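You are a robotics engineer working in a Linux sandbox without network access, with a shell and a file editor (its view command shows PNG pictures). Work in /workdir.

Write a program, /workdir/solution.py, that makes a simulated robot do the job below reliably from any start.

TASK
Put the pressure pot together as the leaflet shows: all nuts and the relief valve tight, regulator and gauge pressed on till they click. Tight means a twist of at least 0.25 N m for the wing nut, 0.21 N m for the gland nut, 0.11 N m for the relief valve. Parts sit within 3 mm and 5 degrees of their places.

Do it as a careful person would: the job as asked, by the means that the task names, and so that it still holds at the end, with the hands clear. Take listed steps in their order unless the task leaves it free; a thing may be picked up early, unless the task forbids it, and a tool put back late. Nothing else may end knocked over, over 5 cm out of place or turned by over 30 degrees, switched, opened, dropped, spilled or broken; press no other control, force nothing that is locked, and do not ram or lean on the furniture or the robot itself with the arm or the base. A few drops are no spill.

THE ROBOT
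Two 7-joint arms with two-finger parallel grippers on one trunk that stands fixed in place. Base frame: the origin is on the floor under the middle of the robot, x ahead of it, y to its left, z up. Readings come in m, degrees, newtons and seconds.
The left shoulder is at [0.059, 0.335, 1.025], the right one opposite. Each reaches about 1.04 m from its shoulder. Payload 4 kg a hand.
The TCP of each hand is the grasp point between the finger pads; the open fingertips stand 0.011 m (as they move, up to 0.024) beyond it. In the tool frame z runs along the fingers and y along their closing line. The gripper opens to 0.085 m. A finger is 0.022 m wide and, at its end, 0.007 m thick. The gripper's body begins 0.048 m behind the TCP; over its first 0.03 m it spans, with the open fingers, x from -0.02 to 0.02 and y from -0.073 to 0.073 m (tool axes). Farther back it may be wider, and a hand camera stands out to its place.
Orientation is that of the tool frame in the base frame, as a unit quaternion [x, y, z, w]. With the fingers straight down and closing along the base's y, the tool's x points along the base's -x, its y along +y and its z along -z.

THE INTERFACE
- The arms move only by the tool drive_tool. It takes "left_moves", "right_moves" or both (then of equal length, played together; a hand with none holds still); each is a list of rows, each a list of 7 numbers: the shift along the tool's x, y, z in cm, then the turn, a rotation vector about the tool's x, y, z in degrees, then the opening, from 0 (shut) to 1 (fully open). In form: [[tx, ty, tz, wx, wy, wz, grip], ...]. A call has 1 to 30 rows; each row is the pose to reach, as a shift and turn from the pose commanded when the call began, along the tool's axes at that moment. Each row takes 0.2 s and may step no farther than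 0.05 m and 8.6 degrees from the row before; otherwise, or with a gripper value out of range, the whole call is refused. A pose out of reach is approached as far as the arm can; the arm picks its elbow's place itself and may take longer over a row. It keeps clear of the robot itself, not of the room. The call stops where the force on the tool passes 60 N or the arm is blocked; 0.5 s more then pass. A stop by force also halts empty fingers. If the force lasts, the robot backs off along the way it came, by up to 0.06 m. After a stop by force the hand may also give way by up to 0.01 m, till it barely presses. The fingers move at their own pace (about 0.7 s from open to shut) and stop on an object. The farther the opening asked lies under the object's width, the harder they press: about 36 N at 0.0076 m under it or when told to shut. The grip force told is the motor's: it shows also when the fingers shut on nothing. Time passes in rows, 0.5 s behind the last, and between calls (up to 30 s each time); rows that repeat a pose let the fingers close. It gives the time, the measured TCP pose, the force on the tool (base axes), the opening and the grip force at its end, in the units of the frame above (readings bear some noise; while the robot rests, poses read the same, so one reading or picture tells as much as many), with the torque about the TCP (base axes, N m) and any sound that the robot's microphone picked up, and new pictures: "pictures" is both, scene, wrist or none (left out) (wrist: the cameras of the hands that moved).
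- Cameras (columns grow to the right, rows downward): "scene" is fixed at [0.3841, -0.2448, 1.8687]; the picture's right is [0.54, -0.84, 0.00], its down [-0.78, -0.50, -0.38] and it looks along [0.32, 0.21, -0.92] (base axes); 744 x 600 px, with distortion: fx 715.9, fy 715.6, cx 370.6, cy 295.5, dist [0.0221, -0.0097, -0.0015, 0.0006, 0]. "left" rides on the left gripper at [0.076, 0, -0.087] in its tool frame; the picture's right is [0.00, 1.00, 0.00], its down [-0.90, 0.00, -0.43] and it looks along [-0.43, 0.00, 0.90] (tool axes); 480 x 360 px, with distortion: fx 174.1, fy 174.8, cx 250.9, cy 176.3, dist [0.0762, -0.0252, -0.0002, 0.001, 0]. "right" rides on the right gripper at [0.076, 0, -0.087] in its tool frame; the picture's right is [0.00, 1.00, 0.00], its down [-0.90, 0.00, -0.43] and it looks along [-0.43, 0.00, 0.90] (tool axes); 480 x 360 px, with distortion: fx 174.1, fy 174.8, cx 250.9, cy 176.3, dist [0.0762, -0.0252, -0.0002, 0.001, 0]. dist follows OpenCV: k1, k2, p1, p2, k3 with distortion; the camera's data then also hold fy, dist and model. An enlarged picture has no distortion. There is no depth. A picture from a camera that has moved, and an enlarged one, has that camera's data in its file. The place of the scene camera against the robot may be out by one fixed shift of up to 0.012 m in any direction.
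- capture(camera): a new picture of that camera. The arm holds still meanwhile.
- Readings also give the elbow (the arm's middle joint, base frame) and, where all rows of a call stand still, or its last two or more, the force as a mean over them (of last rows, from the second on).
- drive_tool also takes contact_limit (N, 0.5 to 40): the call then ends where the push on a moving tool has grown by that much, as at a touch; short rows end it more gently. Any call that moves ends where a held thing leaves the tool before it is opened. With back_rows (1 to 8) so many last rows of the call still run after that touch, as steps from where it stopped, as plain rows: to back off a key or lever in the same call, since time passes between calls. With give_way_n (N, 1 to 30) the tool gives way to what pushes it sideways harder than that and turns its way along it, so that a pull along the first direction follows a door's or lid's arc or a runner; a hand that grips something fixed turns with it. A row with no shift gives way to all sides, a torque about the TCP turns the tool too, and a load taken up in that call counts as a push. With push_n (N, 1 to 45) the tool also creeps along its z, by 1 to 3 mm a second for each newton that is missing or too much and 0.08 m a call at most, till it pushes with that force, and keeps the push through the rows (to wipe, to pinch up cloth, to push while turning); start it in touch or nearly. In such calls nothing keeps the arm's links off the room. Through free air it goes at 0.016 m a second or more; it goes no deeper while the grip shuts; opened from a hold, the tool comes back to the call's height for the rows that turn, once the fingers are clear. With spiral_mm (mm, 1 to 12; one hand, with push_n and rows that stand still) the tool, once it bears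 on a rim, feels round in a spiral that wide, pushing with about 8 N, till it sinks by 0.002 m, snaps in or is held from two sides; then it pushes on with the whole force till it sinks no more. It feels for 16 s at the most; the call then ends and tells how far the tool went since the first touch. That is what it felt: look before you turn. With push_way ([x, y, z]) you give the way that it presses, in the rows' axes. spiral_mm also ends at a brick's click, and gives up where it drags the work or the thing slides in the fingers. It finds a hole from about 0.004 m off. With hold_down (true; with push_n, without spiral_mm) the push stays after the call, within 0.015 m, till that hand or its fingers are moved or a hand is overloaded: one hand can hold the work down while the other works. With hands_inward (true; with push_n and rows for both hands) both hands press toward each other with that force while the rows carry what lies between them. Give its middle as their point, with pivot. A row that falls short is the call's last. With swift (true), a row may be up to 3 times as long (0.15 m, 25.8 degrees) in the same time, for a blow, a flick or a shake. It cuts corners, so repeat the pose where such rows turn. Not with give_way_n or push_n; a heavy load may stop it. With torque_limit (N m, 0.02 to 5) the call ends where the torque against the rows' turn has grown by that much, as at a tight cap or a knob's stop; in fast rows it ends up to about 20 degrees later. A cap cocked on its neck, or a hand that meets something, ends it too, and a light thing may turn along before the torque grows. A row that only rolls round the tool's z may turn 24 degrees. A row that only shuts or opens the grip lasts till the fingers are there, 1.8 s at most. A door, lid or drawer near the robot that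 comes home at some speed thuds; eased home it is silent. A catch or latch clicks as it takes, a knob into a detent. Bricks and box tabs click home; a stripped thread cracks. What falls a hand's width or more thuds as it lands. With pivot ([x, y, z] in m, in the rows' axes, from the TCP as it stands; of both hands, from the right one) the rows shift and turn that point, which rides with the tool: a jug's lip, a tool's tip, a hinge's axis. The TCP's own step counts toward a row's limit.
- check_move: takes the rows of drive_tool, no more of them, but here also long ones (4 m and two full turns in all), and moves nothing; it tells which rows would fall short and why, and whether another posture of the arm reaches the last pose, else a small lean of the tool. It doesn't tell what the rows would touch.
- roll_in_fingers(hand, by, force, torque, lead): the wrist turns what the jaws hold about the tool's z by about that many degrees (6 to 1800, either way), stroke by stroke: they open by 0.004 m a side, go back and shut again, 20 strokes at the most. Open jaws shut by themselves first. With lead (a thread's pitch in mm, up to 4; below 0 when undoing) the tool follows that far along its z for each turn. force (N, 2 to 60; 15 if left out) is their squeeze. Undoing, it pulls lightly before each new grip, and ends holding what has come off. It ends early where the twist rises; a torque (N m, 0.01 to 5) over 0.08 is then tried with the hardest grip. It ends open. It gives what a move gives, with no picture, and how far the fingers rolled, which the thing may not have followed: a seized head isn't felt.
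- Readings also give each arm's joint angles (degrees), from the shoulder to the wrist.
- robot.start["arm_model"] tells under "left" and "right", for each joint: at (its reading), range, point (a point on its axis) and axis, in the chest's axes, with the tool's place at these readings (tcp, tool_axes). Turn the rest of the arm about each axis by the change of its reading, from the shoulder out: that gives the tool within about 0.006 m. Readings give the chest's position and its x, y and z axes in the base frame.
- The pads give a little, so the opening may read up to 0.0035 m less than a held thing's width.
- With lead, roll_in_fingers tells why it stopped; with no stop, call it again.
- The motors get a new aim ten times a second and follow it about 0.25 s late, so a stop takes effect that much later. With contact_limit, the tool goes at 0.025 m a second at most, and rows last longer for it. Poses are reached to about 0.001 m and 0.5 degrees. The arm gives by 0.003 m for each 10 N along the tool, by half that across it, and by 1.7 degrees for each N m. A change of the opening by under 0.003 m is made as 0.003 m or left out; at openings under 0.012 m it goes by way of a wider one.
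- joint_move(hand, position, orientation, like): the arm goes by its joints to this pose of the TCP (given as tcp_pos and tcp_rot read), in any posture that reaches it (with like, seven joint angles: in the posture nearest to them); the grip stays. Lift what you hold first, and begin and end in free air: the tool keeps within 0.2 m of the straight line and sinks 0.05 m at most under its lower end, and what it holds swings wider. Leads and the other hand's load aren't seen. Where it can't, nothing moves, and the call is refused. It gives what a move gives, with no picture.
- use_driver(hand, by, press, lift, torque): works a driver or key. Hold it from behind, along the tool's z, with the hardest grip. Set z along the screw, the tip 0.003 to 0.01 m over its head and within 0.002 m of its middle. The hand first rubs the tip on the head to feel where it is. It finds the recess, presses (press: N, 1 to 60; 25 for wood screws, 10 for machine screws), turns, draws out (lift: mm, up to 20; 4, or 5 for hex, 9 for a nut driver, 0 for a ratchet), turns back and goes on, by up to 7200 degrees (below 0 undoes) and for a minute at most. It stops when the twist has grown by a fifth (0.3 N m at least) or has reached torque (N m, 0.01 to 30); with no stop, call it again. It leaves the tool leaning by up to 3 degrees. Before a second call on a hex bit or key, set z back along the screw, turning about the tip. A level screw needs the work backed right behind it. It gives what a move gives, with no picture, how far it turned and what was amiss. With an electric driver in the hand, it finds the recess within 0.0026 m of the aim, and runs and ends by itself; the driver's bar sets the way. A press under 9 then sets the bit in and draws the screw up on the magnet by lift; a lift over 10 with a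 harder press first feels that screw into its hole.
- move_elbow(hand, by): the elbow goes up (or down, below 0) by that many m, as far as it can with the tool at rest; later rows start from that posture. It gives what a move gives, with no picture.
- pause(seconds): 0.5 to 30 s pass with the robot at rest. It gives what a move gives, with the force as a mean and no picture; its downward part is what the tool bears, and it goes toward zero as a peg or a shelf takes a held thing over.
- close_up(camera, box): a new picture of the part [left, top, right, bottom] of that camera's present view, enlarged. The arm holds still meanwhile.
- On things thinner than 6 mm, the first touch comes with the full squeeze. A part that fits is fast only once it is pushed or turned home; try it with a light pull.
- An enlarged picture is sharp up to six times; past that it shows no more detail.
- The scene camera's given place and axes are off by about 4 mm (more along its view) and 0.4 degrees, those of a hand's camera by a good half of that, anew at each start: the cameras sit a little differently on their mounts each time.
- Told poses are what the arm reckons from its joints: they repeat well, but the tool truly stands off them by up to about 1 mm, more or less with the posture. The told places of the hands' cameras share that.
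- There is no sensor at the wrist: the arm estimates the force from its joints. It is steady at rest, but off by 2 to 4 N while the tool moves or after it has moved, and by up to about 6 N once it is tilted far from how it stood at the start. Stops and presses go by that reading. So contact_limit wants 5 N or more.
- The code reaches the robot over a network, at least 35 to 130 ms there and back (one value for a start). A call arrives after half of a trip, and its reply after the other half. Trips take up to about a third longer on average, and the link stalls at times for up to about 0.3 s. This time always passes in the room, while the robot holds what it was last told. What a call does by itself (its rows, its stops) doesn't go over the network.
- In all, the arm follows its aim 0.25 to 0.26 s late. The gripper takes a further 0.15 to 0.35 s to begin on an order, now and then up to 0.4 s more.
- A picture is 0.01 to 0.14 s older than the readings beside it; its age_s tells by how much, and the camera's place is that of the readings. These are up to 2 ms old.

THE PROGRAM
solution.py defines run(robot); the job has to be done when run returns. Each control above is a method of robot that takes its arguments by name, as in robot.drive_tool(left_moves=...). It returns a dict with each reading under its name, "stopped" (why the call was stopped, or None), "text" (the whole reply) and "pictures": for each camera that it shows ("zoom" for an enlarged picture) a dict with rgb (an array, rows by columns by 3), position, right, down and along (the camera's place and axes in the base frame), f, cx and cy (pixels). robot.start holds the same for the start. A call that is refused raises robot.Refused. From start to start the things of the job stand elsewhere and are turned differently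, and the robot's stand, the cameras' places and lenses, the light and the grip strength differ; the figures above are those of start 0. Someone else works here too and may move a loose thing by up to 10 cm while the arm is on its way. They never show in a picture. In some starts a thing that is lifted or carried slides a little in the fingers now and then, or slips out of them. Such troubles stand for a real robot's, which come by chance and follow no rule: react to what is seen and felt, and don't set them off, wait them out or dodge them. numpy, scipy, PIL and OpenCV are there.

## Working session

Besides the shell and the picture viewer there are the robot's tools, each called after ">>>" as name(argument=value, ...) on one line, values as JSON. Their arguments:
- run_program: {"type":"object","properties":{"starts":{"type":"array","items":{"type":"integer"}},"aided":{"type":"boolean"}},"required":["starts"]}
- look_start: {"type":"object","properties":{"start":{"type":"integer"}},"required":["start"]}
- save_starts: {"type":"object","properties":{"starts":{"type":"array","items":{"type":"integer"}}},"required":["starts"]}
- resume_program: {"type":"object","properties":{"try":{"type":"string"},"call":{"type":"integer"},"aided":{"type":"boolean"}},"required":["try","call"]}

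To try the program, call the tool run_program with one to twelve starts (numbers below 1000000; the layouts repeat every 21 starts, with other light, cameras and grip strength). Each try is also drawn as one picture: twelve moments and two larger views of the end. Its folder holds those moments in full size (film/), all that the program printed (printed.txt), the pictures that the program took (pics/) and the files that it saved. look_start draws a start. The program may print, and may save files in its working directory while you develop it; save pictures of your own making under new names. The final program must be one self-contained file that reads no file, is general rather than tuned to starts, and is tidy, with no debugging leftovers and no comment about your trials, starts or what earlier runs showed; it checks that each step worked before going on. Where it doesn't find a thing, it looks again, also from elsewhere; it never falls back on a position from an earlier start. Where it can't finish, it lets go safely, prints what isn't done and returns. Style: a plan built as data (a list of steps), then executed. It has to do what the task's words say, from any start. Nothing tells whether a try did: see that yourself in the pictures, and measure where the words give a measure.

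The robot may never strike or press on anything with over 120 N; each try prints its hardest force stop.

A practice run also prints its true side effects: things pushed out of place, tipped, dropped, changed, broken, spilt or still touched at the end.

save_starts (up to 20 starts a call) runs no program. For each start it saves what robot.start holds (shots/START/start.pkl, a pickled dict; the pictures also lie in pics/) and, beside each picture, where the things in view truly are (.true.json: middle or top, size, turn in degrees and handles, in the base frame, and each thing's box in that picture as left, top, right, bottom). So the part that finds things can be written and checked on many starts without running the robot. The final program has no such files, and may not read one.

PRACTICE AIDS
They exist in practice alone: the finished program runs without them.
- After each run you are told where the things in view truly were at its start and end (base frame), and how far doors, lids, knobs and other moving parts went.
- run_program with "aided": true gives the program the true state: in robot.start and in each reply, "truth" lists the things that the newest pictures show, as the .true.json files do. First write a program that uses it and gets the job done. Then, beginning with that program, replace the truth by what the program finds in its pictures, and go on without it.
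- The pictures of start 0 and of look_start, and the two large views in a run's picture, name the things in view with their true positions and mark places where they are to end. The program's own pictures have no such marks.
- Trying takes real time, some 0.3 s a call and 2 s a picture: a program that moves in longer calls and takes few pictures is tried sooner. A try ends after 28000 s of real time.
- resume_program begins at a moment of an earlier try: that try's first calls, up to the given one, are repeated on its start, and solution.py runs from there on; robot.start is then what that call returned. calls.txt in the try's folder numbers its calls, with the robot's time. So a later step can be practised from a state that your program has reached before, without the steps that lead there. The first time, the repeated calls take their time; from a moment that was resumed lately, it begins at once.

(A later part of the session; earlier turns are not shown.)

```bash
cd /workdir; cat src/30_vision.py src/40_hand.py
```

```text
# ---------------------------------------------------------------- finding parts in pictures

def place_of_camera(picture):
    u, _, vt = np.linalg.svd(np.array([picture[k] for k in ("right", "down", "along")]))
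    return Pose(picture["position"], (u @ vt).T)


class View:
    """A picture from a camera at the place `told`, which `mount` corrects (shift, turn; own axes).
    `hidden(points, eye)` tells which points something covers."""

    def __init__(self, picture, told, mount, hidden):
        self.told = told
        self.remount(mount)
        self.f = np.array([picture["f"], picture.get("fy", picture["f"])])
        self.centre = np.array([picture["cx"], picture["cy"]])
        self.dist = picture.get("dist")
        self.hidden = hidden
        self.rgb = picture["rgb"]
        r, g, b = np.moveaxis(self.rgb.astype(np.float32), 2, 0)
        self.cues = [np.log(r + g + b + 40) / 2, (r - g) / (r + g + 30), (b - r) / (b + r + 30), (g - b) / (g + b + 30)]
        self.size = np.array(r.shape[::-1])

    def pictures_of(self, cue):
        return [self.cues[0], self.cues[1], self.cues[3]] if cue == ANY[0] else [self.cues[int(cue)]]

    def remount(self, mount):
        self.mount = mount
        self.camera = self.told @ Pose(mount[:3], Rotation.from_rotvec(mount[3:]).as_matrix())
        self.eye = self.camera.p

    def project(self, points):
        q = (points - self.eye) @ self.camera.R
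        xy = q[..., :2] / np.maximum(q[..., 2:], 1e-3)
        if self.dist is not None:
            k1, k2, p1, p2, _ = self.dist
            x, y = xy[..., 0], xy[..., 1]
            rr = np.minimum(x * x + y * y, 3.5)
            radial = 1 + k1 * rr + k2 * rr * rr
            xy = np.stack([x * radial + 2 * p1 * x * y + p2 * (rr + 2 * x * x),
                           y * radial + p1 * (rr + 2 * y * y) + 2 * p2 * x * y], -1)
        return xy * self.f + self.centre

    def shows(self, points, margin=3):
        uv = self.project(points)
        return np.all((uv > margin) & (uv < self.size - 1 - margin), -1)

    def pixel(self, point):
        """The width of a pixel at that point."""
        return float((point - self.eye) @ self.camera.R[:, 2] / self.f[0])


def behind(solids, points, eye, slack):
    """Which points are covered by upright cylinders, grown by `slack`."""
    x, y, r, z0, z1 = solids.T[:, :, None]
    ray = eye - points
    rise = np.where(np.abs(ray[:, 2]) < 1e-9, 1e-9, ray[:, 2])
    a, b = (z0 - slack - points[:, 2]) / rise, (z1 + slack - points[:, 2]) / rise
    first, last = np.maximum(np.minimum(a, b), 0), np.minimum(np.maximum(a, b), 1)
    dx, dy = points[:, 0] - x, points[:, 1] - y
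    t = np.clip(-(dx * ray[:, 0] + dy * ray[:, 1]) / (ray[:, 0] ** 2 + ray[:, 1] ** 2 + 1e-12), first, last)
    return np.any((first < last) & (np.hypot(dx + t * ray[:, 0], dy + t * ray[:, 1]) < r + slack), 0)


def facing(edges, solids, eye):
    """Those edges that a part shows to an eye, both in the part's own frame."""
    toward_eye = np.sum(unit(eye - edges[:, :3]) * edges[:, 6:9], 1)
    edges = edges[(edges[:, 11] == ALL) | (edges[:, 11] * toward_eye > 0)]
    return edges[~behind(solids, edges[:, :3], eye, -0.7 * MM)]


def all_edges(shape, eye):
    rows = [shape.body] + ([] if shape.marks is None else [shape.marks])
    for x, y, r, z0, z1, look in shape.flanks:
        sight = (eye / MM - [x, y, 0]) * [1, 1, 0]
        for s in (1, -1) if flat(sight) > 2 * r else ():
            out = toward(heading(sight) + s * np.degrees(np.arccos(r / flat(sight))))
            rows.append(line(out * r + [x, y, z0], out * r + [x, y, z1], out, look, n=int(4 + (z1 - z0) / 3)))
    return np.vstack(rows)


def seen_edges(view, shape, pose):
    """The edges of a part at that pose that lie in the picture and aren't covered."""
    eye = pose.inverse()(view.eye)
    edges = facing(all_edges(shape, eye), shape.solids, eye)
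    points = pose(edges[:, :3])
    return edges[view.shows(points) & ~view.hidden(points, view.eye)]


def steps_across(view, edges, pose, reach):
    """How sharply each edge's cue steps, up to `reach` pixels to both sides of where it should lie.
    Gives the pixels, their normals, the offsets tried and the steps (edges by offsets)."""
    uv = view.project(pose(edges[:, :3]))
    along = unit(view.project(pose(edges[:, :3] + 1e-4 * edges[:, 3:6])) - uv)
    normal = along[:, ::-1] * [1, -1]
    normal *= np.sign(np.sum(normal * (view.project(pose(edges[:, :3] + 1e-4 * edges[:, 6:9])) - uv), 1))[:, None]
    offsets = np.arange(-np.ceil(reach) - 3, np.ceil(reach) + 3.1, 0.5)
    at = uv[:, None, None] + offsets[:, None, None] * normal[:, None, None] \
        + np.array([-1.5, 0, 1.5])[:, None] * along[:, None, None]
    step = np.zeros((len(edges), len(offsets)))
    for cue in np.unique(edges[:, 9]):
        own = edges[:, 9] == cue
        profiles = [map_coordinates(picture, [at[own, ..., 1], at[own, ..., 0]], order=1, mode="nearest").mean(2)
                    for picture in view.pictures_of(cue)]
        steps = -2 * gaussian_filter1d(np.array(profiles), 1.5, axis=2, order=1)
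        step[own] = np.linalg.norm(steps, axis=0) if cue == ANY[0] else steps[0] * edges[own, 10:11]
    return uv, normal, offsets[5:-5], step[:, 5:-5]


FAINT = 0.012        # the step per pixel of a cue below which an edge hardly counts


def scan(view, shape, middle, radius, count=1):
    """The likeliest places of an upright part within `radius` of `middle`, as (score, position)."""
    step = max(view.pixel(middle + UP * shape.height), radius / 150, shape.radius / 60)
    edges = facing(shape.plain.body, shape.solids, view.eye - middle)
    n, rim = int(np.ceil(radius / step)), int(shape.radius / step) + 3
    span = np.arange(-n - rim, n + rim + 1) * step
    ground = np.stack([*np.meshgrid(span, span), np.zeros((len(span),) * 2)], -1) + middle
    blur = max(0.6, 0.5 * step / view.pixel(middle))
    total, shown = np.zeros((2, 2 * n + 1, 2 * n + 1), np.float32)
    for z, cue in {(e[2], e[9]) for e in edges}:
        level = ground + UP * z
        uv = view.project(level).astype(np.float32)
        coarse = level[::4, ::4]
        covered = view.hidden(coarse.reshape(-1, 3), view.eye).reshape(coarse.shape[:2])
        valid = view.shows(level) & ~np.kron(covered, np.ones((4, 4), bool))[:len(span), :len(span)]
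        plans = [cv2.remap(cv2.GaussianBlur(picture, (0, 0), blur), uv[..., 0], uv[..., 1], cv2.INTER_LINEAR,
                           borderMode=cv2.BORDER_REPLICATE) for picture in view.pictures_of(cue)]
        gx, gy = (np.array([cv2.Sobel(plan, -1, *way) / -8 for plan in plans]) for way in ((1, 0), (0, 1)))
        weight = valid / (np.sum(gx * gx + gy * gy, 0) + FAINT ** 2)
        if cue == ANY[0]:
            a, b = np.sum(gx * gx - gy * gy, 0) * weight, np.sum(2 * gx * gy, 0) * weight
        else:
            a, b = gx[0] * np.sqrt(weight), gy[0] * np.sqrt(weight)
        for x, y, _, _, _, _, nx, ny, _, _, sign, _ in edges[(edges[:, 2] == z) & (edges[:, 9] == cue)].tolist():
            col, row = round(x / step) + rim, round(y / step) + rim
            window = np.s_[row:row + 2 * n + 1, col:col + 2 * n + 1]
            if sign:
                match = a[window] * nx + b[window] * ny
                total += match * np.abs(match) * sign
            else:
                total += a[window] * (nx * nx - ny * ny) + b[window] * (2 * nx * ny)
            shown += valid[window]
    score = total / np.maximum(shown, 0.45 * max(len(edges), 1))
    found = []
    for _ in range(count):
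        row, col = np.unravel_index(np.argmax(score), score.shape)
        found.append((float(score[row, col]), ground[row + rim, col + rim].copy()))
        cv2.circle(score, (int(col), int(row)), int(shape.radius / step), -1, -1)
    return found


def find_yaw(view, shape, position, about=0.0, within=180.0, slack=1.5):
    """How an upright part at that place is turned."""
    if shape.marks is None:
        return about
    marks = Shape(shape.marks, shape.solids / MM)
    reach = np.hypot(*shape.marks[:, :2].T).max()
    best, within = (-1.0, about), min(within, shape.period / 2)
    for yaw in np.arange(about - within, about + within, np.clip(np.degrees(1.5 * view.pixel(position) / reach), 1, 3)):
        pose = Pose.upright(position, yaw)
        edges = seen_edges(view, marks, pose)
        if len(edges) > 3:
            _, _, offsets, step = steps_across(view, edges, pose, slack)
            step = np.maximum((step * np.exp(-0.25 * (offsets / slack) ** 2)).max(1), 0)
            best = max(best, (float(np.sum(step / (step + 3 * FAINT)) / (len(edges) + 5)), yaw))
    return best[1]


@dataclass
class Sighting:
    pose: Pose
    quality: float       # the share of the expected edges that lie where they should


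def edge_misses(view, edges, pose, reach, axes):
    """For each edge: how far (pixels) the picture has it off; how that changes as the part moves
    along and about `axes` and the camera on its mount; how clear it is; and a pixel's width."""
    points = pose(edges[:, :3])
    pixel = view.pixel(points.mean(0))
    pixels = max(2.0, reach / pixel)
    uv, normal, offsets, step = steps_across(view, edges, pose, pixels)
    crest = (step[:, 1:-1] >= step[:, :-2]) & (step[:, 1:-1] > step[:, 2:])
    i = 1 + np.argmax(step[:, 1:-1] * crest * np.exp(-0.5 * (offsets[1:-1] / pixels) ** 2), 1)
    k = np.arange(len(i))
    a, b, c = step[k, i - 1], step[k, i], step[k, i + 1]
    miss = offsets[i] + 0.25 * np.clip((a - c) / np.minimum(a - 2 * b + c, -1e-9), -1, 1)
    b = np.maximum(b, 0) * crest[k, i - 1]
    pull = np.stack([np.sum((view.project(points + 1e-6 * e) - uv) * normal, 1) / 1e-6 for e in np.eye(3)], 1)
    slopes = np.hstack([pull @ axes, np.cross(points - pose.p, pull) @ axes,
                        -pull @ view.camera.R, -np.cross(points - view.eye, pull) @ view.camera.R])
    return miss, slopes, b * b / (b * b + FAINT ** 2), np.full(len(b), pixel)


def fit(views, shape, pose, play, axes=np.eye(3), reach=3 * MM, mount_play=None):
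    """Refines a pose on the part's edges. `play` tells how far it may be off along and about
    `axes` (m and radians; 0 holds it). With `mount_play` it refines the views' mount as well."""
    play = np.r_[play, mount_play or np.zeros(6)]
    x, now, mount0 = np.zeros(12), pose, views[0].mount
    for share in (1, 0.7, 0.45, 0.3, 0.15, 0.1):
        seen = [(view, seen_edges(view, shape, now)) for view in views]
        count = sum(len(edges) for _, edges in seen)
        if count < 15:
            return Sighting(pose, 0.0)
        miss, slopes, clear, pixel = map(np.concatenate, zip(*(
            edge_misses(view, edges, now, share * reach, axes) for view, edges in seen if len(edges))))
        spread = np.maximum(0.7, max(0.15 * MM, 0.3 * share * reach) / pixel)
        slopes, left = slopes * play, miss
        for _ in range(4):
            weight = 0.16 * clear / (spread ** 2 + left ** 2)
            stiffness = slopes.T @ (slopes * weight[:, None]) + np.eye(12)
            dx = np.linalg.solve(stiffness, slopes.T @ (weight * miss) - x)
            left = miss - slopes @ dx
        x = x + dx
        shift, swing, mount = np.split(x * play, (3, 6))
        now = Pose(pose.p + axes @ shift, Rotation.from_rotvec(axes @ swing).as_matrix() @ pose.R)
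        for view in views if mount_play else []:
            view.remount(mount0 + mount)
    return Sighting(now, float(np.sum(clear * np.exp(-0.125 * (left / np.minimum(spread, 1.2)) ** 2)) / max(count, 30)))

# ---------------------------------------------------------------- the hands

SHOULDERS = {"left": np.array([0.059, 0.335, 1.025]), "right": np.array([0.059, -0.335, 1.025])}
WRIST, ARM = 0.3095, 0.733            # from the TCP back to the wrist; from the shoulder to the wrist at most
FULL = 0.085
POINTING_DOWN = np.diag([-1.0, 1.0, -1.0])
AROUND = np.array([toward(a) for a in range(0, 360, 30)])
CAMERA = Pose((0.076, 0, -0.087), [[0, -0.902, -0.431], [1, 0, 0], [0, -0.431, 0.902]])


def tool_axes(yaw, lean=0.0):
    """Fingers down, the camera trailing the heading `yaw`; with `lean` they point ahead along it."""
    return turn(UP, yaw) @ turn((0, 1, 0), -lean) @ POINTING_DOWN


def tip_length(gap):
    """How far the fingertips stand beyond the TCP."""
    return np.sqrt(0.0568 ** 2 - (gap / 2 - 0.00535) ** 2) - 0.032


def hand_boxes(gap):
    """The hand as boxes (low corner, high corner) in the tool's frame."""
    g, t = gap / 2 / MM, tip_length(gap) / MM
    wide = 66 + g / 4.5
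    side = [(-11, g, t - 38, 11, g + 7.5, t), (-11, g, t - 40, 11, g + 14, t - 6),
            (-15, g, t - 56, 15, g + 31, t - 40), (-19, 0, t - 72, 19, (g + 31 + wide) / 2, t - 56),
            (-20, 0, -95, 20, wide, t - 72)]
    boxes = side + [(x0, -y1, z0, x1, -y0, z1) for x0, y0, z0, x1, y1, z1 in side]
    boxes += [(-38, -38, -260, 38, 38, -99), (-55, -17, -122, -30, 17, -82), (64, -15, -117, 99, 15, -82),
              (35, -47, -175, 80, 47, -130)]
    return np.array(boxes).reshape(-1, 2, 3) * MM


@lru_cache
def hand_points(gap):
    """Points all over the hand, in the tool's frame."""
    points = []
    for low, high in hand_boxes(gap):
        pitch = 0.007 if high[2] > -0.09 else 0.016
        grid = np.stack(np.meshgrid(*[np.linspace(a, b, 2 + int((b - a) / pitch)) for a, b in zip(low, high)]), -1)
        grid = grid.reshape(-1, 3)
        points.append(grid[np.any(np.isclose(grid, low) | np.isclose(grid, high), 1)])
    return np.vstack(points)


def behind_boxes(boxes, points, eye):
    ray = eye - points
    ray = np.where(np.abs(ray) < 1e-9, 1e-9, ray)
    a, b = (boxes[:, None, 0] - points) / ray, (boxes[:, None, 1] - points) / ray
    return np.any(np.maximum(np.minimum(a, b).max(2), 0) < np.minimum(np.maximum(a, b).min(2), 1), 0)


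def reach_left(side, tool):
    """How much farther the arm could stretch at this pose."""
    return ARM - np.linalg.norm(tool((0, 0, -WRIST)) - SHOULDERS[side])


def swing_and_twist(R):
    """Splits tool axes into a lean (rotation vector) and the heading before it."""
    axis = np.cross(-UP, R[:, 2])
    swing = unit(axis) * np.arctan2(np.linalg.norm(axis), -R[2, 2])
    return swing, heading(-(Rotation.from_rotvec(-swing).as_matrix() @ R)[:, 0])


def bearing(side, point):
    return heading(point - SHOULDERS[side])


def spin(side, tool):
    """The wrist's roll, 0 to 360. Its last joint ends near 0, where the camera faces the shoulder."""
    return (swing_and_twist(tool.R)[1] - bearing(side, tool((0, 0, -WRIST)))) % 360


def spin_left(side, tool):
    """How far the wrist could roll on, the shorter way, in degrees."""
    return 152 - abs(spin(side, tool) - 180)


def outline(shape, pose, margin=0.0):
    """Points round a part, for a picture to take in."""
    return pose(np.vstack([AROUND * (r + margin) + [x, y, z] for x, y, r, z0, z1 in shape.solids for z in (z0, z1)]))


class Trouble(Exception):
    """A step didn't go as it should."""


@dataclass
class Load:
    part: "Part"
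    pose: Pose           # in the tool's frame
    gap: float           # of the fingers as they took it
    origin: Pose = None  # where it stood
    quality: float = 0   # of its last sighting in the fingers


class Hand:
    def __init__(self, robot, side):
        self.robot, self.side = robot, side
        self.reply = robot.start
        self.opening = FULL
        self.aim, self.landings = self.pose, 3      # where the present command brings the tool
        self.at_rest, self.landed = True, False
        self.lens = robot.start["pictures"][side]
        self.camera = self.pose.inverse() @ place_of_camera(self.lens)
        self.mount = np.zeros(6)
        self.load = None

    def read(self, name):
        return np.array(self.reply[f"{self.side}_{name}"])

    @property
    def pose(self):
        return Pose(self.read("tcp_pos"), Rotation.from_quat(self.read("tcp_rot")).as_matrix())

    @property
    def gap(self):
        return float(self.read("finger_gap"))

    @property
    def heard_click(self):
        return bool(re.search(r"heard:.*(snap|click)", self.reply["text"]))

    @property
    def lost_load(self):
        return self.load is not None and self.gap < self.load.gap - max(1.5 * MM, 0.25 * self.load.gap)

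    def drive(self, poses, held=False, **options):
        """One call through these poses of the tool; True if nothing stopped it. A tool that is `held`
        by the work stands off its command, so its readings then say nothing about that."""
        rows = [[*(100 * step.p), *Rotation.from_matrix(step.R).as_rotvec(degrees=True), self.opening / FULL]
                for step in (self.aim.inverse() @ pose for pose in poses)]
        try:
            self.reply = self.robot.drive_tool(**{f"{self.side}_moves": np.array(rows).tolist()}, **options)
        except self.robot.Refused as refusal:
            raise Trouble(f"a move was refused: {refusal}") from refusal
        going = not self.reply["stopped"]
        self.at_rest, self.landed = False, going and not held
        self.aim, self.landings = (poses[-1], self.landings) if going else (self.pose, 0)
        if self.landed and self.astray:
            self.rest()
        return going

    @property
    def astray(self):
        off = self.aim.inverse() @ self.pose
        return np.linalg.norm(off.p) > 1.6 * MM or Rotation.from_matrix(off.R).magnitude() > 0.012

    def rest(self):
        """Lets the arm come to rest, and learns from where it lands what its command amounts to."""
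        if not self.at_rest:
            self.reply, self.at_rest = self.robot.pause(seconds=0.5), True
            if self.landed:
                self.landings = 1 if self.astray else min(self.landings + 1, 4)
                off = self.aim.inverse() @ self.pose
                self.aim @= Pose(off.p / self.landings,
                                 Rotation.from_rotvec(Rotation.from_matrix(off.R).as_rotvec() / self.landings).as_matrix())

    def path(self, goal, pace):
        """Poses on the straight way to `goal`, rolling the way round that the wrist allows."""
        start = self.aim
        (swing0, yaw0), (swing1, yaw1) = swing_and_twist(start.R), swing_and_twist(goal.R)
        spin0 = 180 + self.read("joint angles")[6] * (1 if self.side == "right" else -1)
        spin0 += wrap(spin(self.side, start) - spin0)
        roll = wrap(yaw1 - yaw0)
        if abs(roll) > 12:
            roll += 360 * round((spin(self.side, goal) - spin0 - roll) / 360)
        angle = abs(roll) + np.degrees(np.linalg.norm(swing1 - swing0))
        rows = max(np.linalg.norm(goal.p - start.p) / pace, angle / 8)
        t = np.linspace(0, 1, int(np.ceil(max(rows, 1))) + 1)[1:]
        if rows > 2:
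            t = np.r_[t[0] / 3, t[:-1], 1 - t[0] / 3, 1]
        return [Pose(start.p + s * (goal.p - start.p),
                     Rotation.from_rotvec(swing0 + s * (swing1 - swing0)).as_matrix() @ tool_axes(yaw0 + s * roll))
                for s in t]

    def move(self, goal, pace=0.035, **options):
        """Goes straight to `goal`, `pace` m a row; True if nothing stopped it."""
        poses = self.path(goal, pace)
        return all(self.drive(poses[i:i + 21], **options) for i in range(0, len(poses), 21))

    def shift(self, by, **options):
        return self.move(self.aim.shifted(by), **options)

    def set_fingers(self, opening):
        self.opening = min(opening, FULL)
        self.drive([self.aim], held=True)

    def touch(self, goal, force=7):
        """Feels its way to `goal`, and eases off where something holds it up."""
        if self.drive(self.path(goal, 0.035), held=True, contact_limit=force) and self.pose.p[2] > goal.p[2] + 1.5 * MM:
            self.drive([goal.at_height(self.pose.p[2] - 0.5 * MM)], held=True)

    def twist(self, degrees, pitch=0.0, pace=8.0, **options):
        """Turns clockwise about the load's upright axis, sinking along a thread of that pitch."""
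        axis = (self.aim @ self.load.pose).p
        rows = int(np.ceil(abs(degrees) / pace))
        poses = [Pose.upright(axis - UP * pitch * angle / 360, -angle) @ self.aim.shifted(-axis)
                 for angle in np.linspace(0, degrees, rows + 1)[1:]]
        return self.drive(poses, held=True, **options)

    def cover(self, with_load):
        """A test for what the fingers and their load now hide."""
        back, load = self.pose.inverse(), self.load if with_load else None
        boxes = hand_boxes(self.gap)[:10] + np.array([-1, 1])[:, None] * 1.2 * MM

        def hidden(points, eye):
            points, eye = back(points), back(eye)
            covered = behind_boxes(boxes, points, eye)
            if load:
                inside = load.pose.inverse()
                covered |= behind(load.part.shape.solids, inside(points), inside(eye), 1.5 * MM)
            return covered
        return hidden

    def look(self, points, others, past_load=True):
        """An enlarged picture that takes in these points. `others` tests for what other things hide."""
        self.rest()
        camera, fingers = self.pose @ self.camera, self.cover(past_load)
        q = camera.inverse()(points)
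        size = np.array(self.lens["rgb"].shape[1::-1])
        uv = np.clip(q[:, :2] / np.maximum(q[:, 2:], 0.01) * self.lens["f"] + [self.lens["cx"], self.lens["cy"]], 0, size)
        half = size / 2 * np.clip(np.max((np.ptp(uv, axis=0) + 12) / size), 1 / 6, 0.98)
        middle = np.clip((uv.min(0) + uv.max(0)) / 2, half, size - half)
        box = [int(round(c)) for c in (*(middle - half), *(middle + half))]
        picture = self.robot.close_up(camera=self.side, box=box)["pictures"]["zoom"]
        return View(picture, camera, self.mount, lambda at, eye: fingers(at, eye) | others(at, eye))
```

```bash
cd /workdir; cat src/50_plan.py src/60_bench.py
```

```text
# ---------------------------------------------------------------- the plan

@dataclass(frozen=True)
class Grip:
    """How a part is taken. Lengths are in mm."""
    width: float                 # between the pads
    tips: float                  # the fingertips' height above the part's underside
    room: float = 5              # beside each pad on the way down
    wall: float = 0              # the radius of the wall, for a ring or a cup that is taken by it
    yaws: tuple = None           # the tool's headings on the part that suit; any if None
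    leans: tuple = (0, 10, 20, 30, 40, 50)


@dataclass(frozen=True)
class Thread:
    pitch: float                 # mm
    stroke: float                # degrees
    swing: float                 # mm: how wide the fingers open to go back
    winged: bool = False         # once it is tight, wings force the fingers apart; else the fingers slip on it


@dataclass(frozen=True)
class Step:
    """One part to fit. Lengths are in mm in the pot's frame, heights those of the part's underside."""
    kind: str
    way: str                     # the Job method that fits it
    at: tuple                    # where it sits
    mouth: float                 # the height at which it meets what guides it
    short: float = 0             # how far above its seat it is let go, or comes to rest by itself
    keyed: bool = False          # whether it has to face as the pot does
    thread: Thread = None


GRIPS = {
    "liner": Grip(3, 84, room=12, wall=60),
    "gasket": Grip(10.5, 0.8, room=7, wall=71),
    "lid": Grip(26, 8),
    "washer": Grip(22, 0.4),
    "wing nut": Grip(17, 3.5, yaws=(90, 270), leans=(0,)),
    "tube": Grip(12, 130, room=7),
    "gland nut": Grip(31, 4, leans=(0,)),
    "valve": Grip(20, 12, leans=(0,)),
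    "regulator": Grip(30, 22, yaws=(90, 270)),
    "gauge": Grip(41, 22, yaws=(90, 270)),
}
WING_THREAD = Thread(pitch=1.25, stroke=180, swing=46, winged=True)
GLAND_THREAD = Thread(pitch=1.5, stroke=180, swing=38)
VALVE_THREAD = Thread(pitch=1.5, stroke=90, swing=26)
TWIST = 0.38                     # N m: ends a stroke; more than any thread needs, less than turns the pot

PLAN = [
    Step("liner", "drop_in", (0, 0, 5), mouth=102, short=14),
    Step("gasket", "drop_in", (0, 0, 100), mouth=104, short=2.2),
    Step("lid", "set_down", (0, 0, LID_SEAT), mouth=125.5, keyed=True),
    *[Step("washer", "drop_in", (*at, 110), mouth=125.5, short=1.5) for at in STUDS],
    *[Step("wing nut", "screw_on", (*at, 113.6), mouth=125.5, short=8.6, thread=WING_THREAD) for at in STUDS],
    Step("tube", "set_down", (0, 0, 16), mouth=138),
    Step("gland nut", "screw_on", (0, 0, 131), mouth=168, short=4.6, thread=GLAND_THREAD),
    Step("valve", "screw_on", (*VALVE_PORT, 118), mouth=127.5, short=6, thread=VALVE_THREAD),
    Step("gauge", "press_on", (*GAUGE_PORT, 118), mouth=131, short=2, keyed=True),
    Step("regulator", "press_on", (*REGULATOR_PORT, 118), mouth=131, short=2, keyed=True),
]


# ---------------------------------------------------------------- what stands on the bench

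FRONT = 0.495                                        # the bench's edge
LEVELS = {"pot": (0,), "closed pot": (0,), "liner": (0,), "lid": (0,), "gasket": (12, 0), "washer": (16, 8, 0)}
ON_BOARD = (8, 0)                                    # mm over the bench at which the parts can rest


@dataclass(eq=False)
class Part:
    kind: str
    pose: Pose = None            # where it was last seen
    seat: Pose = None            # where it sits in the pot's frame, once it is fitted

    @property
    def shape(self):
        return SHAPES[self.kind]

    @property
    def big(self):
        return self.shape.radius > 0.05

    @property
    def levels(self):
        return BENCH + np.array(LEVELS.get(self.kind, ON_BOARD)) * MM


def cylinders(shape, pose):
    """Upright cylinders (x, y, r, z0, z1) that hold a part at that pose."""
    x, y, r, z0, z1 = shape.solids.T
    low, high = pose(np.column_stack([x, y, z0])), pose(np.column_stack([x, y, z1]))
    rim = r * np.sin(np.radians(pose.tilt))
    return np.column_stack([(low + high)[:, :2] / 2, r + np.hypot(*(high - low)[:, :2].T) / 2,
                            np.minimum(low[:, 2], high[:, 2]) - rim, np.maximum(low[:, 2], high[:, 2]) + rim])


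def clearance(points, obstacles):
    """The least distance from these points to upright cylinders; below 0 inside."""
    middle = points.mean(0)
    near = np.hypot(*(obstacles[:, :2] - middle[:2]).T) - obstacles[:, 2] < np.ptp(points[:, :2], axis=0).max() + 0.03
    if not near.any():
        return 0.03
    x, y, r, z0, z1 = obstacles[near].T[:, :, None]
    side = np.hypot(points[:, 0] - x, points[:, 1] - y) - r
    ends = np.maximum(z0 - points[:, 2], points[:, 2] - z1)
    return float(min(0.03, np.where((side > 0) & (ends > 0), np.hypot(side, ends), np.maximum(side, ends)).min()))


def grasp_on(grip, yaw, lean, side=1):
    """The tool's pose in the frame of a part that it grips."""
    R = tool_axes(yaw, lean)
    depth = 7.0 if lean else 2.0                     # of the pad's point that comes to lie on the part's axis
    height = grip.tips + 11 * np.sin(np.radians(abs(lean))) + depth * np.cos(np.radians(lean))
    return Pose((UP * height + R[:, 1] * side * grip.wall) * MM - R[:, 2] * (tip_length(grip.width * MM) - depth * MM), R)


class Bench:
    """Where the things are, and where the hands have room among them."""

    def __init__(self):
        self.pot = Part("pot")
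        self.parts = [Part(step.kind) for step in PLAN]
        self.stands = np.zeros((0, 5))

    def place_of(self, part):
        return self.pot.pose @ part.seat if part.seat else part.pose

    def solids(self, *but):
        """All things but these, as upright cylinders."""
        things = [part for part in [self.pot] + self.parts if part not in but and self.place_of(part)]
        return np.vstack([np.zeros((0, 5))] + [cylinders(part.shape, self.place_of(part)) for part in things])

    def obstacles(self, but=None):
        """Everything but one part, as cylinders that reach down to the bench."""
        return np.vstack([self.stands, self.solids(but)]) * [1, 1, 1, 0, 1]

    def cover(self, *but):
        """A test for what all things but these hide."""
        solids = self.solids(*but)
        return lambda points, eye: behind(solids, points + 2.5 * MM * unit(eye - points), eye, 0.5 * MM)

    def viewer(self, part):
        """A test for the share of a part that shows to the camera of a tool."""
        hidden = self.cover(part)
        points = part.pose(AROUND * part.shape.radius + UP * part.shape.height / 2)
        return lambda tool: 1 - hidden(points, (tool @ CAMERA).p).mean()

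    def room_round(self, points, but):
        """How far these points keep from the other things on their way down."""
        obstacles = self.obstacles(but)
        return clearance(points, obstacles[obstacles[:, 4] > points[:, 2].min() + 0.5 * MM])

    def room_for(self, tool, gap, but):
        return self.room_round(tool(hand_points(gap)), but)

    def safe_height(self, start, goal, load=None):
        """The TCP's height at which the hand and its load clear all things between two poses."""
        below, around = 0.03, 0.105
        if load:
            shape = load.part.shape
            below = max(below, *(end.p[2] - cylinders(shape, end @ load.pose)[:, 3].min() for end in (start, goal)))
            around = max(around, flat(goal.R @ load.pose.p) + shape.radius + 0.02)
        things = self.obstacles(load and load.part)
        way = start.p[:2] + np.linspace(0, 1, 20)[:, None] * (goal.p - start.p)[:2]
        near = np.linalg.norm(way[:, None] - things[:, :2], axis=2).min(0) < things[:, 2] + around
        return max([BENCH + 0.045, *things[near, 4]]) + below + 0.018

    def spot_margin(self, spot, wanted):
        """How well the pot would stand there: in reach of upright hands, and clear of the other things."""
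        pot = Pose(spot, self.pot.pose.R)
        way = self.pot.pose.p + np.linspace(0.25, 1, 7)[:, None] * (spot - self.pot.pose.p)
        margins = [spot[0] - FRONT - 0.06]
        for step, part in zip(PLAN, self.parts):
            if not part.seat and part.pose:
                room = part.shape.radius + (0.095 if part.shape.height > 0.08 else 0.07)
                room = max(room, 0.118 if step.thread or part is wanted else 0.1)
                margins.append(np.hypot(*(way - part.pose.p)[:, :2].T).min() - room)
            if not part.seat and part.pose and step.thread:
                tools = [Pose(p, POINTING_DOWN) for p in (pot(np.array([*step.at[:2], step.mouth + 50]) * MM), part.pose.p + UP * 0.15)]
                margins.append(max(min(reach_left(side, tool) for tool in tools) for side in SHOULDERS))
        return min(margins)

    def best_spot(self, wanted=None):
        """The place for the pot that leaves most to spare, above all round a `wanted` part."""
        spots = [np.array([x, y, BENCH]) for x in np.arange(FRONT + 0.06, 0.66, 0.005) for y in np.arange(-0.12, 0.12, 0.004)]
        return max(spots, key=lambda spot: min(self.spot_margin(spot, wanted), 0.02) - 0.05 * abs(spot[1]) + 0.01 * spot[0])

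    def best_seat(self, step, side, load):
        """The pose at its seat (in the pot's frame) that suits the hand best, and the room that leaves."""
        grip, thread, options = GRIPS[step.kind], step.thread, []
        half = thread.stroke / 2 if thread else 0
        gap = (thread.swing if thread else grip.width + 7) * MM
        for yaw in (0,) if step.keyed else range(0, 360, 15):
            seat = Pose.upright(np.array(step.at) * MM, yaw)
            tool = self.pot.pose @ seat @ load.pose.inverse()
            high = tool.shifted(UP * (step.mouth - step.at[2] + 30) * MM)
            margin = min(reach_left(side, high), (spin_left(side, tool) - half) * MM)
            if margin > 0:
                low = tool.shifted(UP * (0 if thread else step.short) * MM)
                margin = min(margin, *(self.room_for(low.turned(turn(UP, a)), gap, load.part)
                                       for a in np.linspace(-half, half, 1 + int(half / 15))))
            options.append((min(margin, 0.006) - 1e-5 * abs(spin(side, tool) - 180), margin, seat.turned(turn(UP, half))))
        return max(options, key=lambda option: option[0])[1:]

    def best_grasp(self, step, part, failed):
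        """The room left by the best way to take and fit a part, that hand, and its pose on the part.
        It shuns the tool axes that `failed`."""
        grip, shows, options = GRIPS[step.kind], self.viewer(part), []
        leans = sorted({sign * lean for lean in grip.leans for sign in (1, -1)})
        for side, yaw, lean, wall in product(SHOULDERS, grip.yaws or range(0, 360, 15), leans, (1, -1) if grip.wall else (1,)):
            load = Load(part, grasp_on(grip, yaw, lean, wall).inverse(), grip.width * MM)
            tool = part.pose @ load.pose.inverse()
            high = tool.at_height(self.safe_height(tool.at_height(0).shifted(self.pot.pose.p - tool.p), tool, load))
            reach = min(reach_left(side, high), reach_left(side, tool))
            if reach > 0.002 and spin_left(side, tool) > 0:
                cost = abs(lean) + 0.3 * max(lean, 0) + 0.03 * abs(spin(side, tool) - 180) - 100 * min(reach, 0.02) \
                    + 60 * flat(part.pose.p - SHOULDERS[side]) - 25 * shows(tool) \
                    + 25 * sum(int(abs(along) > 0.85) + int(along > 0.85) for along in (R[:, 1] @ tool.R[:, 1] for R in failed))
                options.append((cost, side, load))
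        best = (-1.0, None, None)
        for _, side, load in sorted(options, key=lambda option: option[0]):
            grasp = load.pose.inverse()
            margin = self.room_for(part.pose @ grasp, (grip.width + 2 * grip.room) * MM, part)
            if margin > best[0]:
                margin = min(margin, self.best_seat(step, side, load)[0])
            if margin > best[0] + 0.5 * MM:
                best = margin, side, grasp
            if margin > (0.5 if step.thread else 4) * MM:
                break
        top = outline(part.shape, part.pose.shifted(UP * 0.05))
        return min(best[0], self.room_round(top, part)), *best[1:]
```

```bash
cd /workdir; sed -n 1,300p src/70_job.py
```

```text
# ---------------------------------------------------------------- moving about and looking

CLEAR = 0.42             # the quality from which a sighting is believed


class Lost(Trouble):
    """A thing isn't where it was."""

    def __init__(self, part):
        super().__init__(f"the {part.kind} isn't where it was")
        self.part = part


class Crew:
    """The two hands over the bench."""

    def __init__(self, robot):
        self.hands = {side: Hand(robot, side) for side in SHOULDERS}
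        self.bench = Bench()
        self.pot = self.bench.pot
        self.doubts = []                             # (kind, position) of what a closer look didn't bear out

    def travel(self, hand, goal, pace=0.04):
        """Up, across and down to `goal`."""
        z = self.bench.safe_height(hand.aim, goal, hand.load)
        stations = [end.at_height(z) for end in (hand.aim, goal) if end.p[2] < z - 3 * MM]
        for station in stations + [goal]:
            if not hand.move(station, pace):
                raise Trouble("the hand was stopped on its way")

    def park(self, hand):
        rest = Pose((0.36, np.copysign(0.43, SHOULDERS[hand.side][1]), 1.03), tool_axes(180))
        if flat(hand.aim.p - rest.p) > 0.02:
            self.travel(hand, rest.at_height(max(rest.p[2], self.bench.safe_height(hand.aim, rest, hand.load))))

    def take_turn(self, hand):
        """Brings the other hand out of the way."""
        for other in self.hands.values():
            if other is not hand:
                self.park(other)

    def free_hand(self, point):
        return min(self.hands.values(), key=lambda hand: (hand.load is not None, flat(point - SHOULDERS[hand.side])))

    def look(self, hand, points, *subjects):
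        """An enlarged picture of these things."""
        return hand.look(points, self.bench.cover(*subjects))

    def sight(self, hand, part, radius, swing=180):
        """Finds a standing part within `radius` and `swing` degrees of how it stood. Gives the picture."""
        shape = part.shape
        view = self.look(hand, outline(shape, part.pose, radius), part)
        score, position = scan(view, shape, part.pose.p, radius)[0]
        guess = Pose.upright(position, find_yaw(view, shape, position, part.pose.yaw, swing))
        seen = fit([view], shape, guess, (0.02, 0.02, 0 if len(part.levels) == 1 else 0.004, 0, 0, 0.1))
        if score < 0.3 or seen.quality < CLEAR:
            raise Lost(part)
        part.pose = seen.pose
        return view

    def hover(self, hand, point, height, lean=0.0):
        """Puts the hand over a point, its camera on the far side."""
        R = tool_axes(bearing(hand.side, point) + 180, -lean)
        self.travel(hand, Pose(point + UP * height - R[:, 0] * 0.02, R))

    # ------------------------------------------------------------ searching

    def candidates(self, hand, parts, middle, radius):
        """Where parts like these may stand within a square: (score, kind, pose, the camera's place)."""
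        kinds = {part.kind: part for part in parts}.values()
        corners = np.array([(x, y, 0) for x in (1, -1) for y in (1, -1)])
        reach = radius + max(part.shape.radius for part in kinds)
        view = self.look(hand, np.vstack([middle + corners * reach + UP * z for z in (0, 0.06)]), *parts)
        found = []
        for part in kinds:
            level = middle + UP * (max(part.levels[0], BENCH + 0.008 * (not part.big)) - BENCH)
            spots = [spot for corner in corners
                     for spot in scan(view, part.shape, level + corner * radius / 2, radius / 2 + 2 * MM, count=3)]
            for score, position in sorted(spots, key=lambda spot: -spot[0])[:8]:
                if score > 0.35:
                    yaw = find_yaw(view, part.shape, position) if part.big else 0
                    shape = part.shape if part.big else part.shape.plain
                    seen = fit([view], shape, Pose.upright(position, yaw), (0.005, 0.005, 0.004 * (len(part.levels) > 1), 0, 0, 0.1))
                    found.append((score * seen.quality, part.kind, seen.pose, view.eye))
        return found

    def assign(self, found, parts):
        """Gives the parts the best places that no other thing explains. Gives those left without."""
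        def trust(candidate):
            score, kind, pose, _ = candidate
            return score * 0.55 ** sum(kind == k and flat(pose.p - p) < 0.01 for k, p in self.doubts)
        missing = list(parts)
        for _, kind, pose, eye in sorted((c for c in found if trust(c) > 0.3), key=trust, reverse=True):
            part = next((part for part in missing if part.kind == kind), None)
            if part:
                top = pose.p + UP * part.shape.height
                beyond = eye + (top - eye) * (eye[2] - BENCH) / (eye[2] - top[2])
                if not behind(self.bench.solids(*missing), beyond[None], eye, 3 * MM)[0]:
                    part.pose = pose
                    missing.remove(part)
        return missing

    def raise_camera(self, hand, eye):
        """Puts a hand's camera there, looking straight down."""
        R = tool_axes(180, -25.5)
        hand.opening = FULL
        self.travel(hand, Pose(eye - R @ CAMERA.p, R), pace=0.045)

    def survey(self, parts, ahead, aside):
        """Looks over the whole bench from one pair of places."""
        found = []
        big, small = [part for part in parts if part.big], [part for part in parts if not part.big]
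        for hand in self.hands.values():
            if hand.load is None:
                way = np.sign(SHOULDERS[hand.side][1])
                self.raise_camera(hand, np.array([ahead, way * aside, BENCH + 0.43]))
                if big:
                    found += self.candidates(hand, big, np.array([0.75, way * 0.24, BENCH]), 0.29)
                for x, y in product((0.615, 0.865), (0.14, 0.42)) if small else ():
                    found += self.candidates(hand, small, np.array([x, way * y, BENCH]), 0.14)
        return found

    def search(self, parts):
        """Finds loose parts: first near their last place, then all over the bench from several sides."""
        missing = parts
        if parts[0].pose:
            last = parts[0].pose.at_height(BENCH).p
            hand = self.free_hand(last)
            self.take_turn(hand)
            self.raise_camera(hand, np.array([np.clip(last[0] - 0.1, 0.5, 0.7), last[1], BENCH + 0.38]))
            missing = self.assign(self.candidates(hand, missing, last, 0.125), missing)
        for ahead, aside in ((0.55, 0.24), (0.66, 0.36), (0.5, 0.16)):
            if missing:
                for hand in self.hands.values():
                    if hand.load or abs(hand.aim.p[1]) < 0.15 or hand.aim.p[1] * SHOULDERS[hand.side][1] < 0:
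                        self.park(hand)
                missing = self.assign(self.survey(missing, ahead, aside), missing)
        if missing:
            raise Trouble("can't find the " + ", ".join(part.kind for part in missing))

    def measure_pot(self, hand):
        self.take_turn(hand)
        hand.opening = FULL
        self.hover(hand, self.pot.pose.p, 0.24, lean=10 + 120 * max(flat(self.pot.pose.p - SHOULDERS[hand.side]) - 0.62, 0))
        self.sight(hand, self.pot, 0.025)

    def calibrate(self, hand):
        """Finds how the hand's camera really sits, from views of the pot all round."""
        self.take_turn(hand)
        shape, views = self.pot.shape, []
        hand.opening = FULL
        for roll, height in ((180, 0.08), (275, 0.032), (180, 0.032), (85, 0.032)):
            tool = Pose(self.pot.pose.p + UP * (shape.height + height), tool_axes(bearing(hand.side, self.pot.pose.p) + roll))
            if views:
                hand.move(tool)
                views.append(self.look(hand, outline(shape, self.pot.pose, 0.005), self.pot))
            else:
                self.travel(hand, tool)
                views.append(self.sight(hand, self.pot, 0.015, 20))
        seen = fit(views, shape, self.pot.pose, (0.02, 0.02, 0, 0, 0, 0.1), reach=8 * MM, mount_play=(0.003,) * 3 + (0.005,) * 3)
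        if seen.quality < 0.55:
            raise Lost(self.pot)
        hand.mount, self.pot.pose = views[0].mount, seen.pose

    def check_load(self, hand):
        """Measures how the part lies in the fingers."""
        load, shape = hand.load, hand.load.part.shape
        view = hand.look(outline(shape, hand.pose @ load.pose, 0.008), self.bench.cover(), past_load=False)
        if hand.lost_load:
            raise Trouble(f"the {load.part.kind} slipped out of the fingers")
        tool = hand.pose
        was = tool @ load.pose

        def best(guesses, play, **options):
            return max((fit([view], shape, guess, play, tool.R, **options) for guess in guesses), key=lambda seen: seen.quality)
        asides = (0,) if load.quality else (0, 1.2, -1.2)
        seen = best([was.shifted(tool.R[:, 1] * y * MM) for y in asides], (0.001, 0.002, 0.0001, 0.003, 0.003, 0.01))
        if load.quality and seen.quality > 0.7 * load.quality and np.linalg.norm(seen.pose.p - was.p) < 0.6 * MM:
            return
        if load.quality or seen.quality < 0.55:
            slid = best([Pose(tool.p, turn(tool.R[:, 1], swing)) @ was.shifted(-tool.p - UP * slide)
                         for slide in (0, 0.004, 0.008) for swing in (0, 7, -7, 15, -15)],
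                        (0.001, 0.001, 0.004, 0.02, 0.1, 0.02), reach=4 * MM)
            seen = slid if slid.quality > seen.quality + 0.02 else seen
        if seen.quality < CLEAR:
            raise Trouble(f"the {load.part.kind} can't be made out in the fingers")
        load.pose, load.quality = tool.inverse() @ seen.pose, seen.quality


# ---------------------------------------------------------------- doing it

class Job(Crew):
    def prepare(self):
        """Finds everything, brings the pot into reach and calibrates the cameras on it."""
        self.search([self.pot] + self.bench.parts)
        self.bench.stands = np.array([[*part.pose.p[:2], 0.035, 0, BENCH + 0.045]
                                      for part in self.bench.parts if part.kind == "tube"])
        self.persist(self.draw_pot)
        self.calibrate_all()

    def calibrate_all(self):
        for hand in sorted(self.hands.values(), key=lambda hand: flat(hand.aim.p - self.pot.pose.p)):
            self.persist(lambda: self.calibrate(hand))

    def persist(self, action, attempts=6):
        """Does an action, putting things right and trying again if it goes wrong."""
        trouble = None
        for _ in range(attempts):
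            try:
                if trouble:
                    self.recover(trouble)
                return action()
            except Trouble as new:
                print(f"trouble: {new}")
                trouble = new
        raise trouble

    def recover(self, trouble):
        lost = [trouble.part] if isinstance(trouble, Lost) else []
        for hand in self.hands.values():
            if hand.lost_load:
                part = hand.load.part
                part.pose, hand.load = Pose.upright((hand.pose @ hand.load.pose).at_height(BENCH).p), None
                lost.append(part)
            elif hand.load and not lost:
                self.put_back(hand)
        for part in lost:
            last = part.pose
            self.search([part])
            if flat(part.pose.p - last.p) < 0.004:
                self.doubts.append((part.kind, last.p))
            if part is self.pot:
                self.draw_pot()

    def put_back(self, hand):
        """Sets the load down where it was taken."""
        load = hand.load
        self.travel(hand, load.origin.shifted(UP * 0.06) @ load.pose.inverse())
        load.part.pose = self.lower(hand, load.origin, 0.04, 0, 3 * MM)
        hand.load = None
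        hand.set_fingers(load.gap + 0.012)

    def clear_hands(self):
        """Sets down what the hands still hold, and takes them away from the work."""
        for hand in sorted(self.hands.values(), key=lambda hand: hand.aim.p[2]):
            with suppress(Trouble):
                if hand.load and not hand.lost_load:
                    self.put_back(hand)
            with suppress(Trouble):
                if hand.load and not hand.lost_load:
                    hand.touch(hand.aim.at_height(BENCH + 0.025))
                    hand.set_fingers(hand.gap + 0.012)
                hand.load = None
                self.park(hand)

    def draw_pot(self, wanted=None):
        """Slides the pot to where the hands can work on it."""
        hand = self.free_hand(self.pot.pose.p + (0, -0.03, 0))
        self.measure_pot(hand)
        spot = self.bench.best_spot(wanted)
        for _ in range(3):
            if self.bench.spot_margin(self.pot.pose.p, wanted) > min(self.bench.spot_margin(spot, wanted) - 2.5 * MM, 0.012):
                return
            (self.slide_open_pot if self.pot.kind == "pot" else self.slide_closed_pot)(hand, spot - self.pot.pose.p)
            self.pot.pose = self.pot.pose.shifted(spot - self.pot.pose.p)
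            self.measure_pot(hand)

    def slide_open_pot(self, hand, by):
        """Tows it with two fingers behind its near wall."""
        way, tools = unit(by), []
        for lean, turned in product((0, 10, 20, 30), (0, 180)):
            R = turn(np.cross(unit((self.pot.pose.p - SHOULDERS[hand.side]) * [1, 1, 0]), UP), lean) @ tool_axes(heading(by) + turned)
            tools.append(Pose(self.pot.pose.p + UP * 0.086 + way * 0.028 - R[:, 2] * 0.02, R))
        tool = max(tools, key=lambda tool: min(reach_left(hand.side, tool.shifted(UP * 0.07)), 0.004, spin_left(hand.side, tool) * MM))
        hand.opening = 0.05
        self.travel(hand, tool.shifted(UP * 0.05))
        self.sight_again(hand)
        if not hand.move(tool, contact_limit=10):
            raise Lost(self.pot)
        hand.shift(by + way * 0.018, pace=0.008)
        hand.shift(way * -0.015)

    def sight_again(self, hand):
        """Makes sure that the pot hasn't been moved."""
        before = self.pot.pose
        self.sight(hand, self.pot, 0.012, 20)
        if flat(self.pot.pose.p - before.p) > 0.008:
            raise Lost(self.pot)

    def slide_closed_pot(self, hand, by):
        """Takes it by the boss of its lid."""
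        pot, grip = self.pot.pose, GRIPS["lid"]
        tools = [pot.shifted(UP * LID_SEAT * MM) @ grasp_on(grip, yaw, 0) for yaw in range(0, 360, 10)]
        tool = max(tools, key=lambda tool: min(self.bench.room_for(tool, 0.038, None), spin_left(hand.side, tool) * MM))
        hand.opening = 0.038
        self.travel(hand, tool.shifted(UP * 0.06))
        self.sight_again(hand)
        if not hand.move(tool, contact_limit=10):
            raise Lost(self.pot)
```

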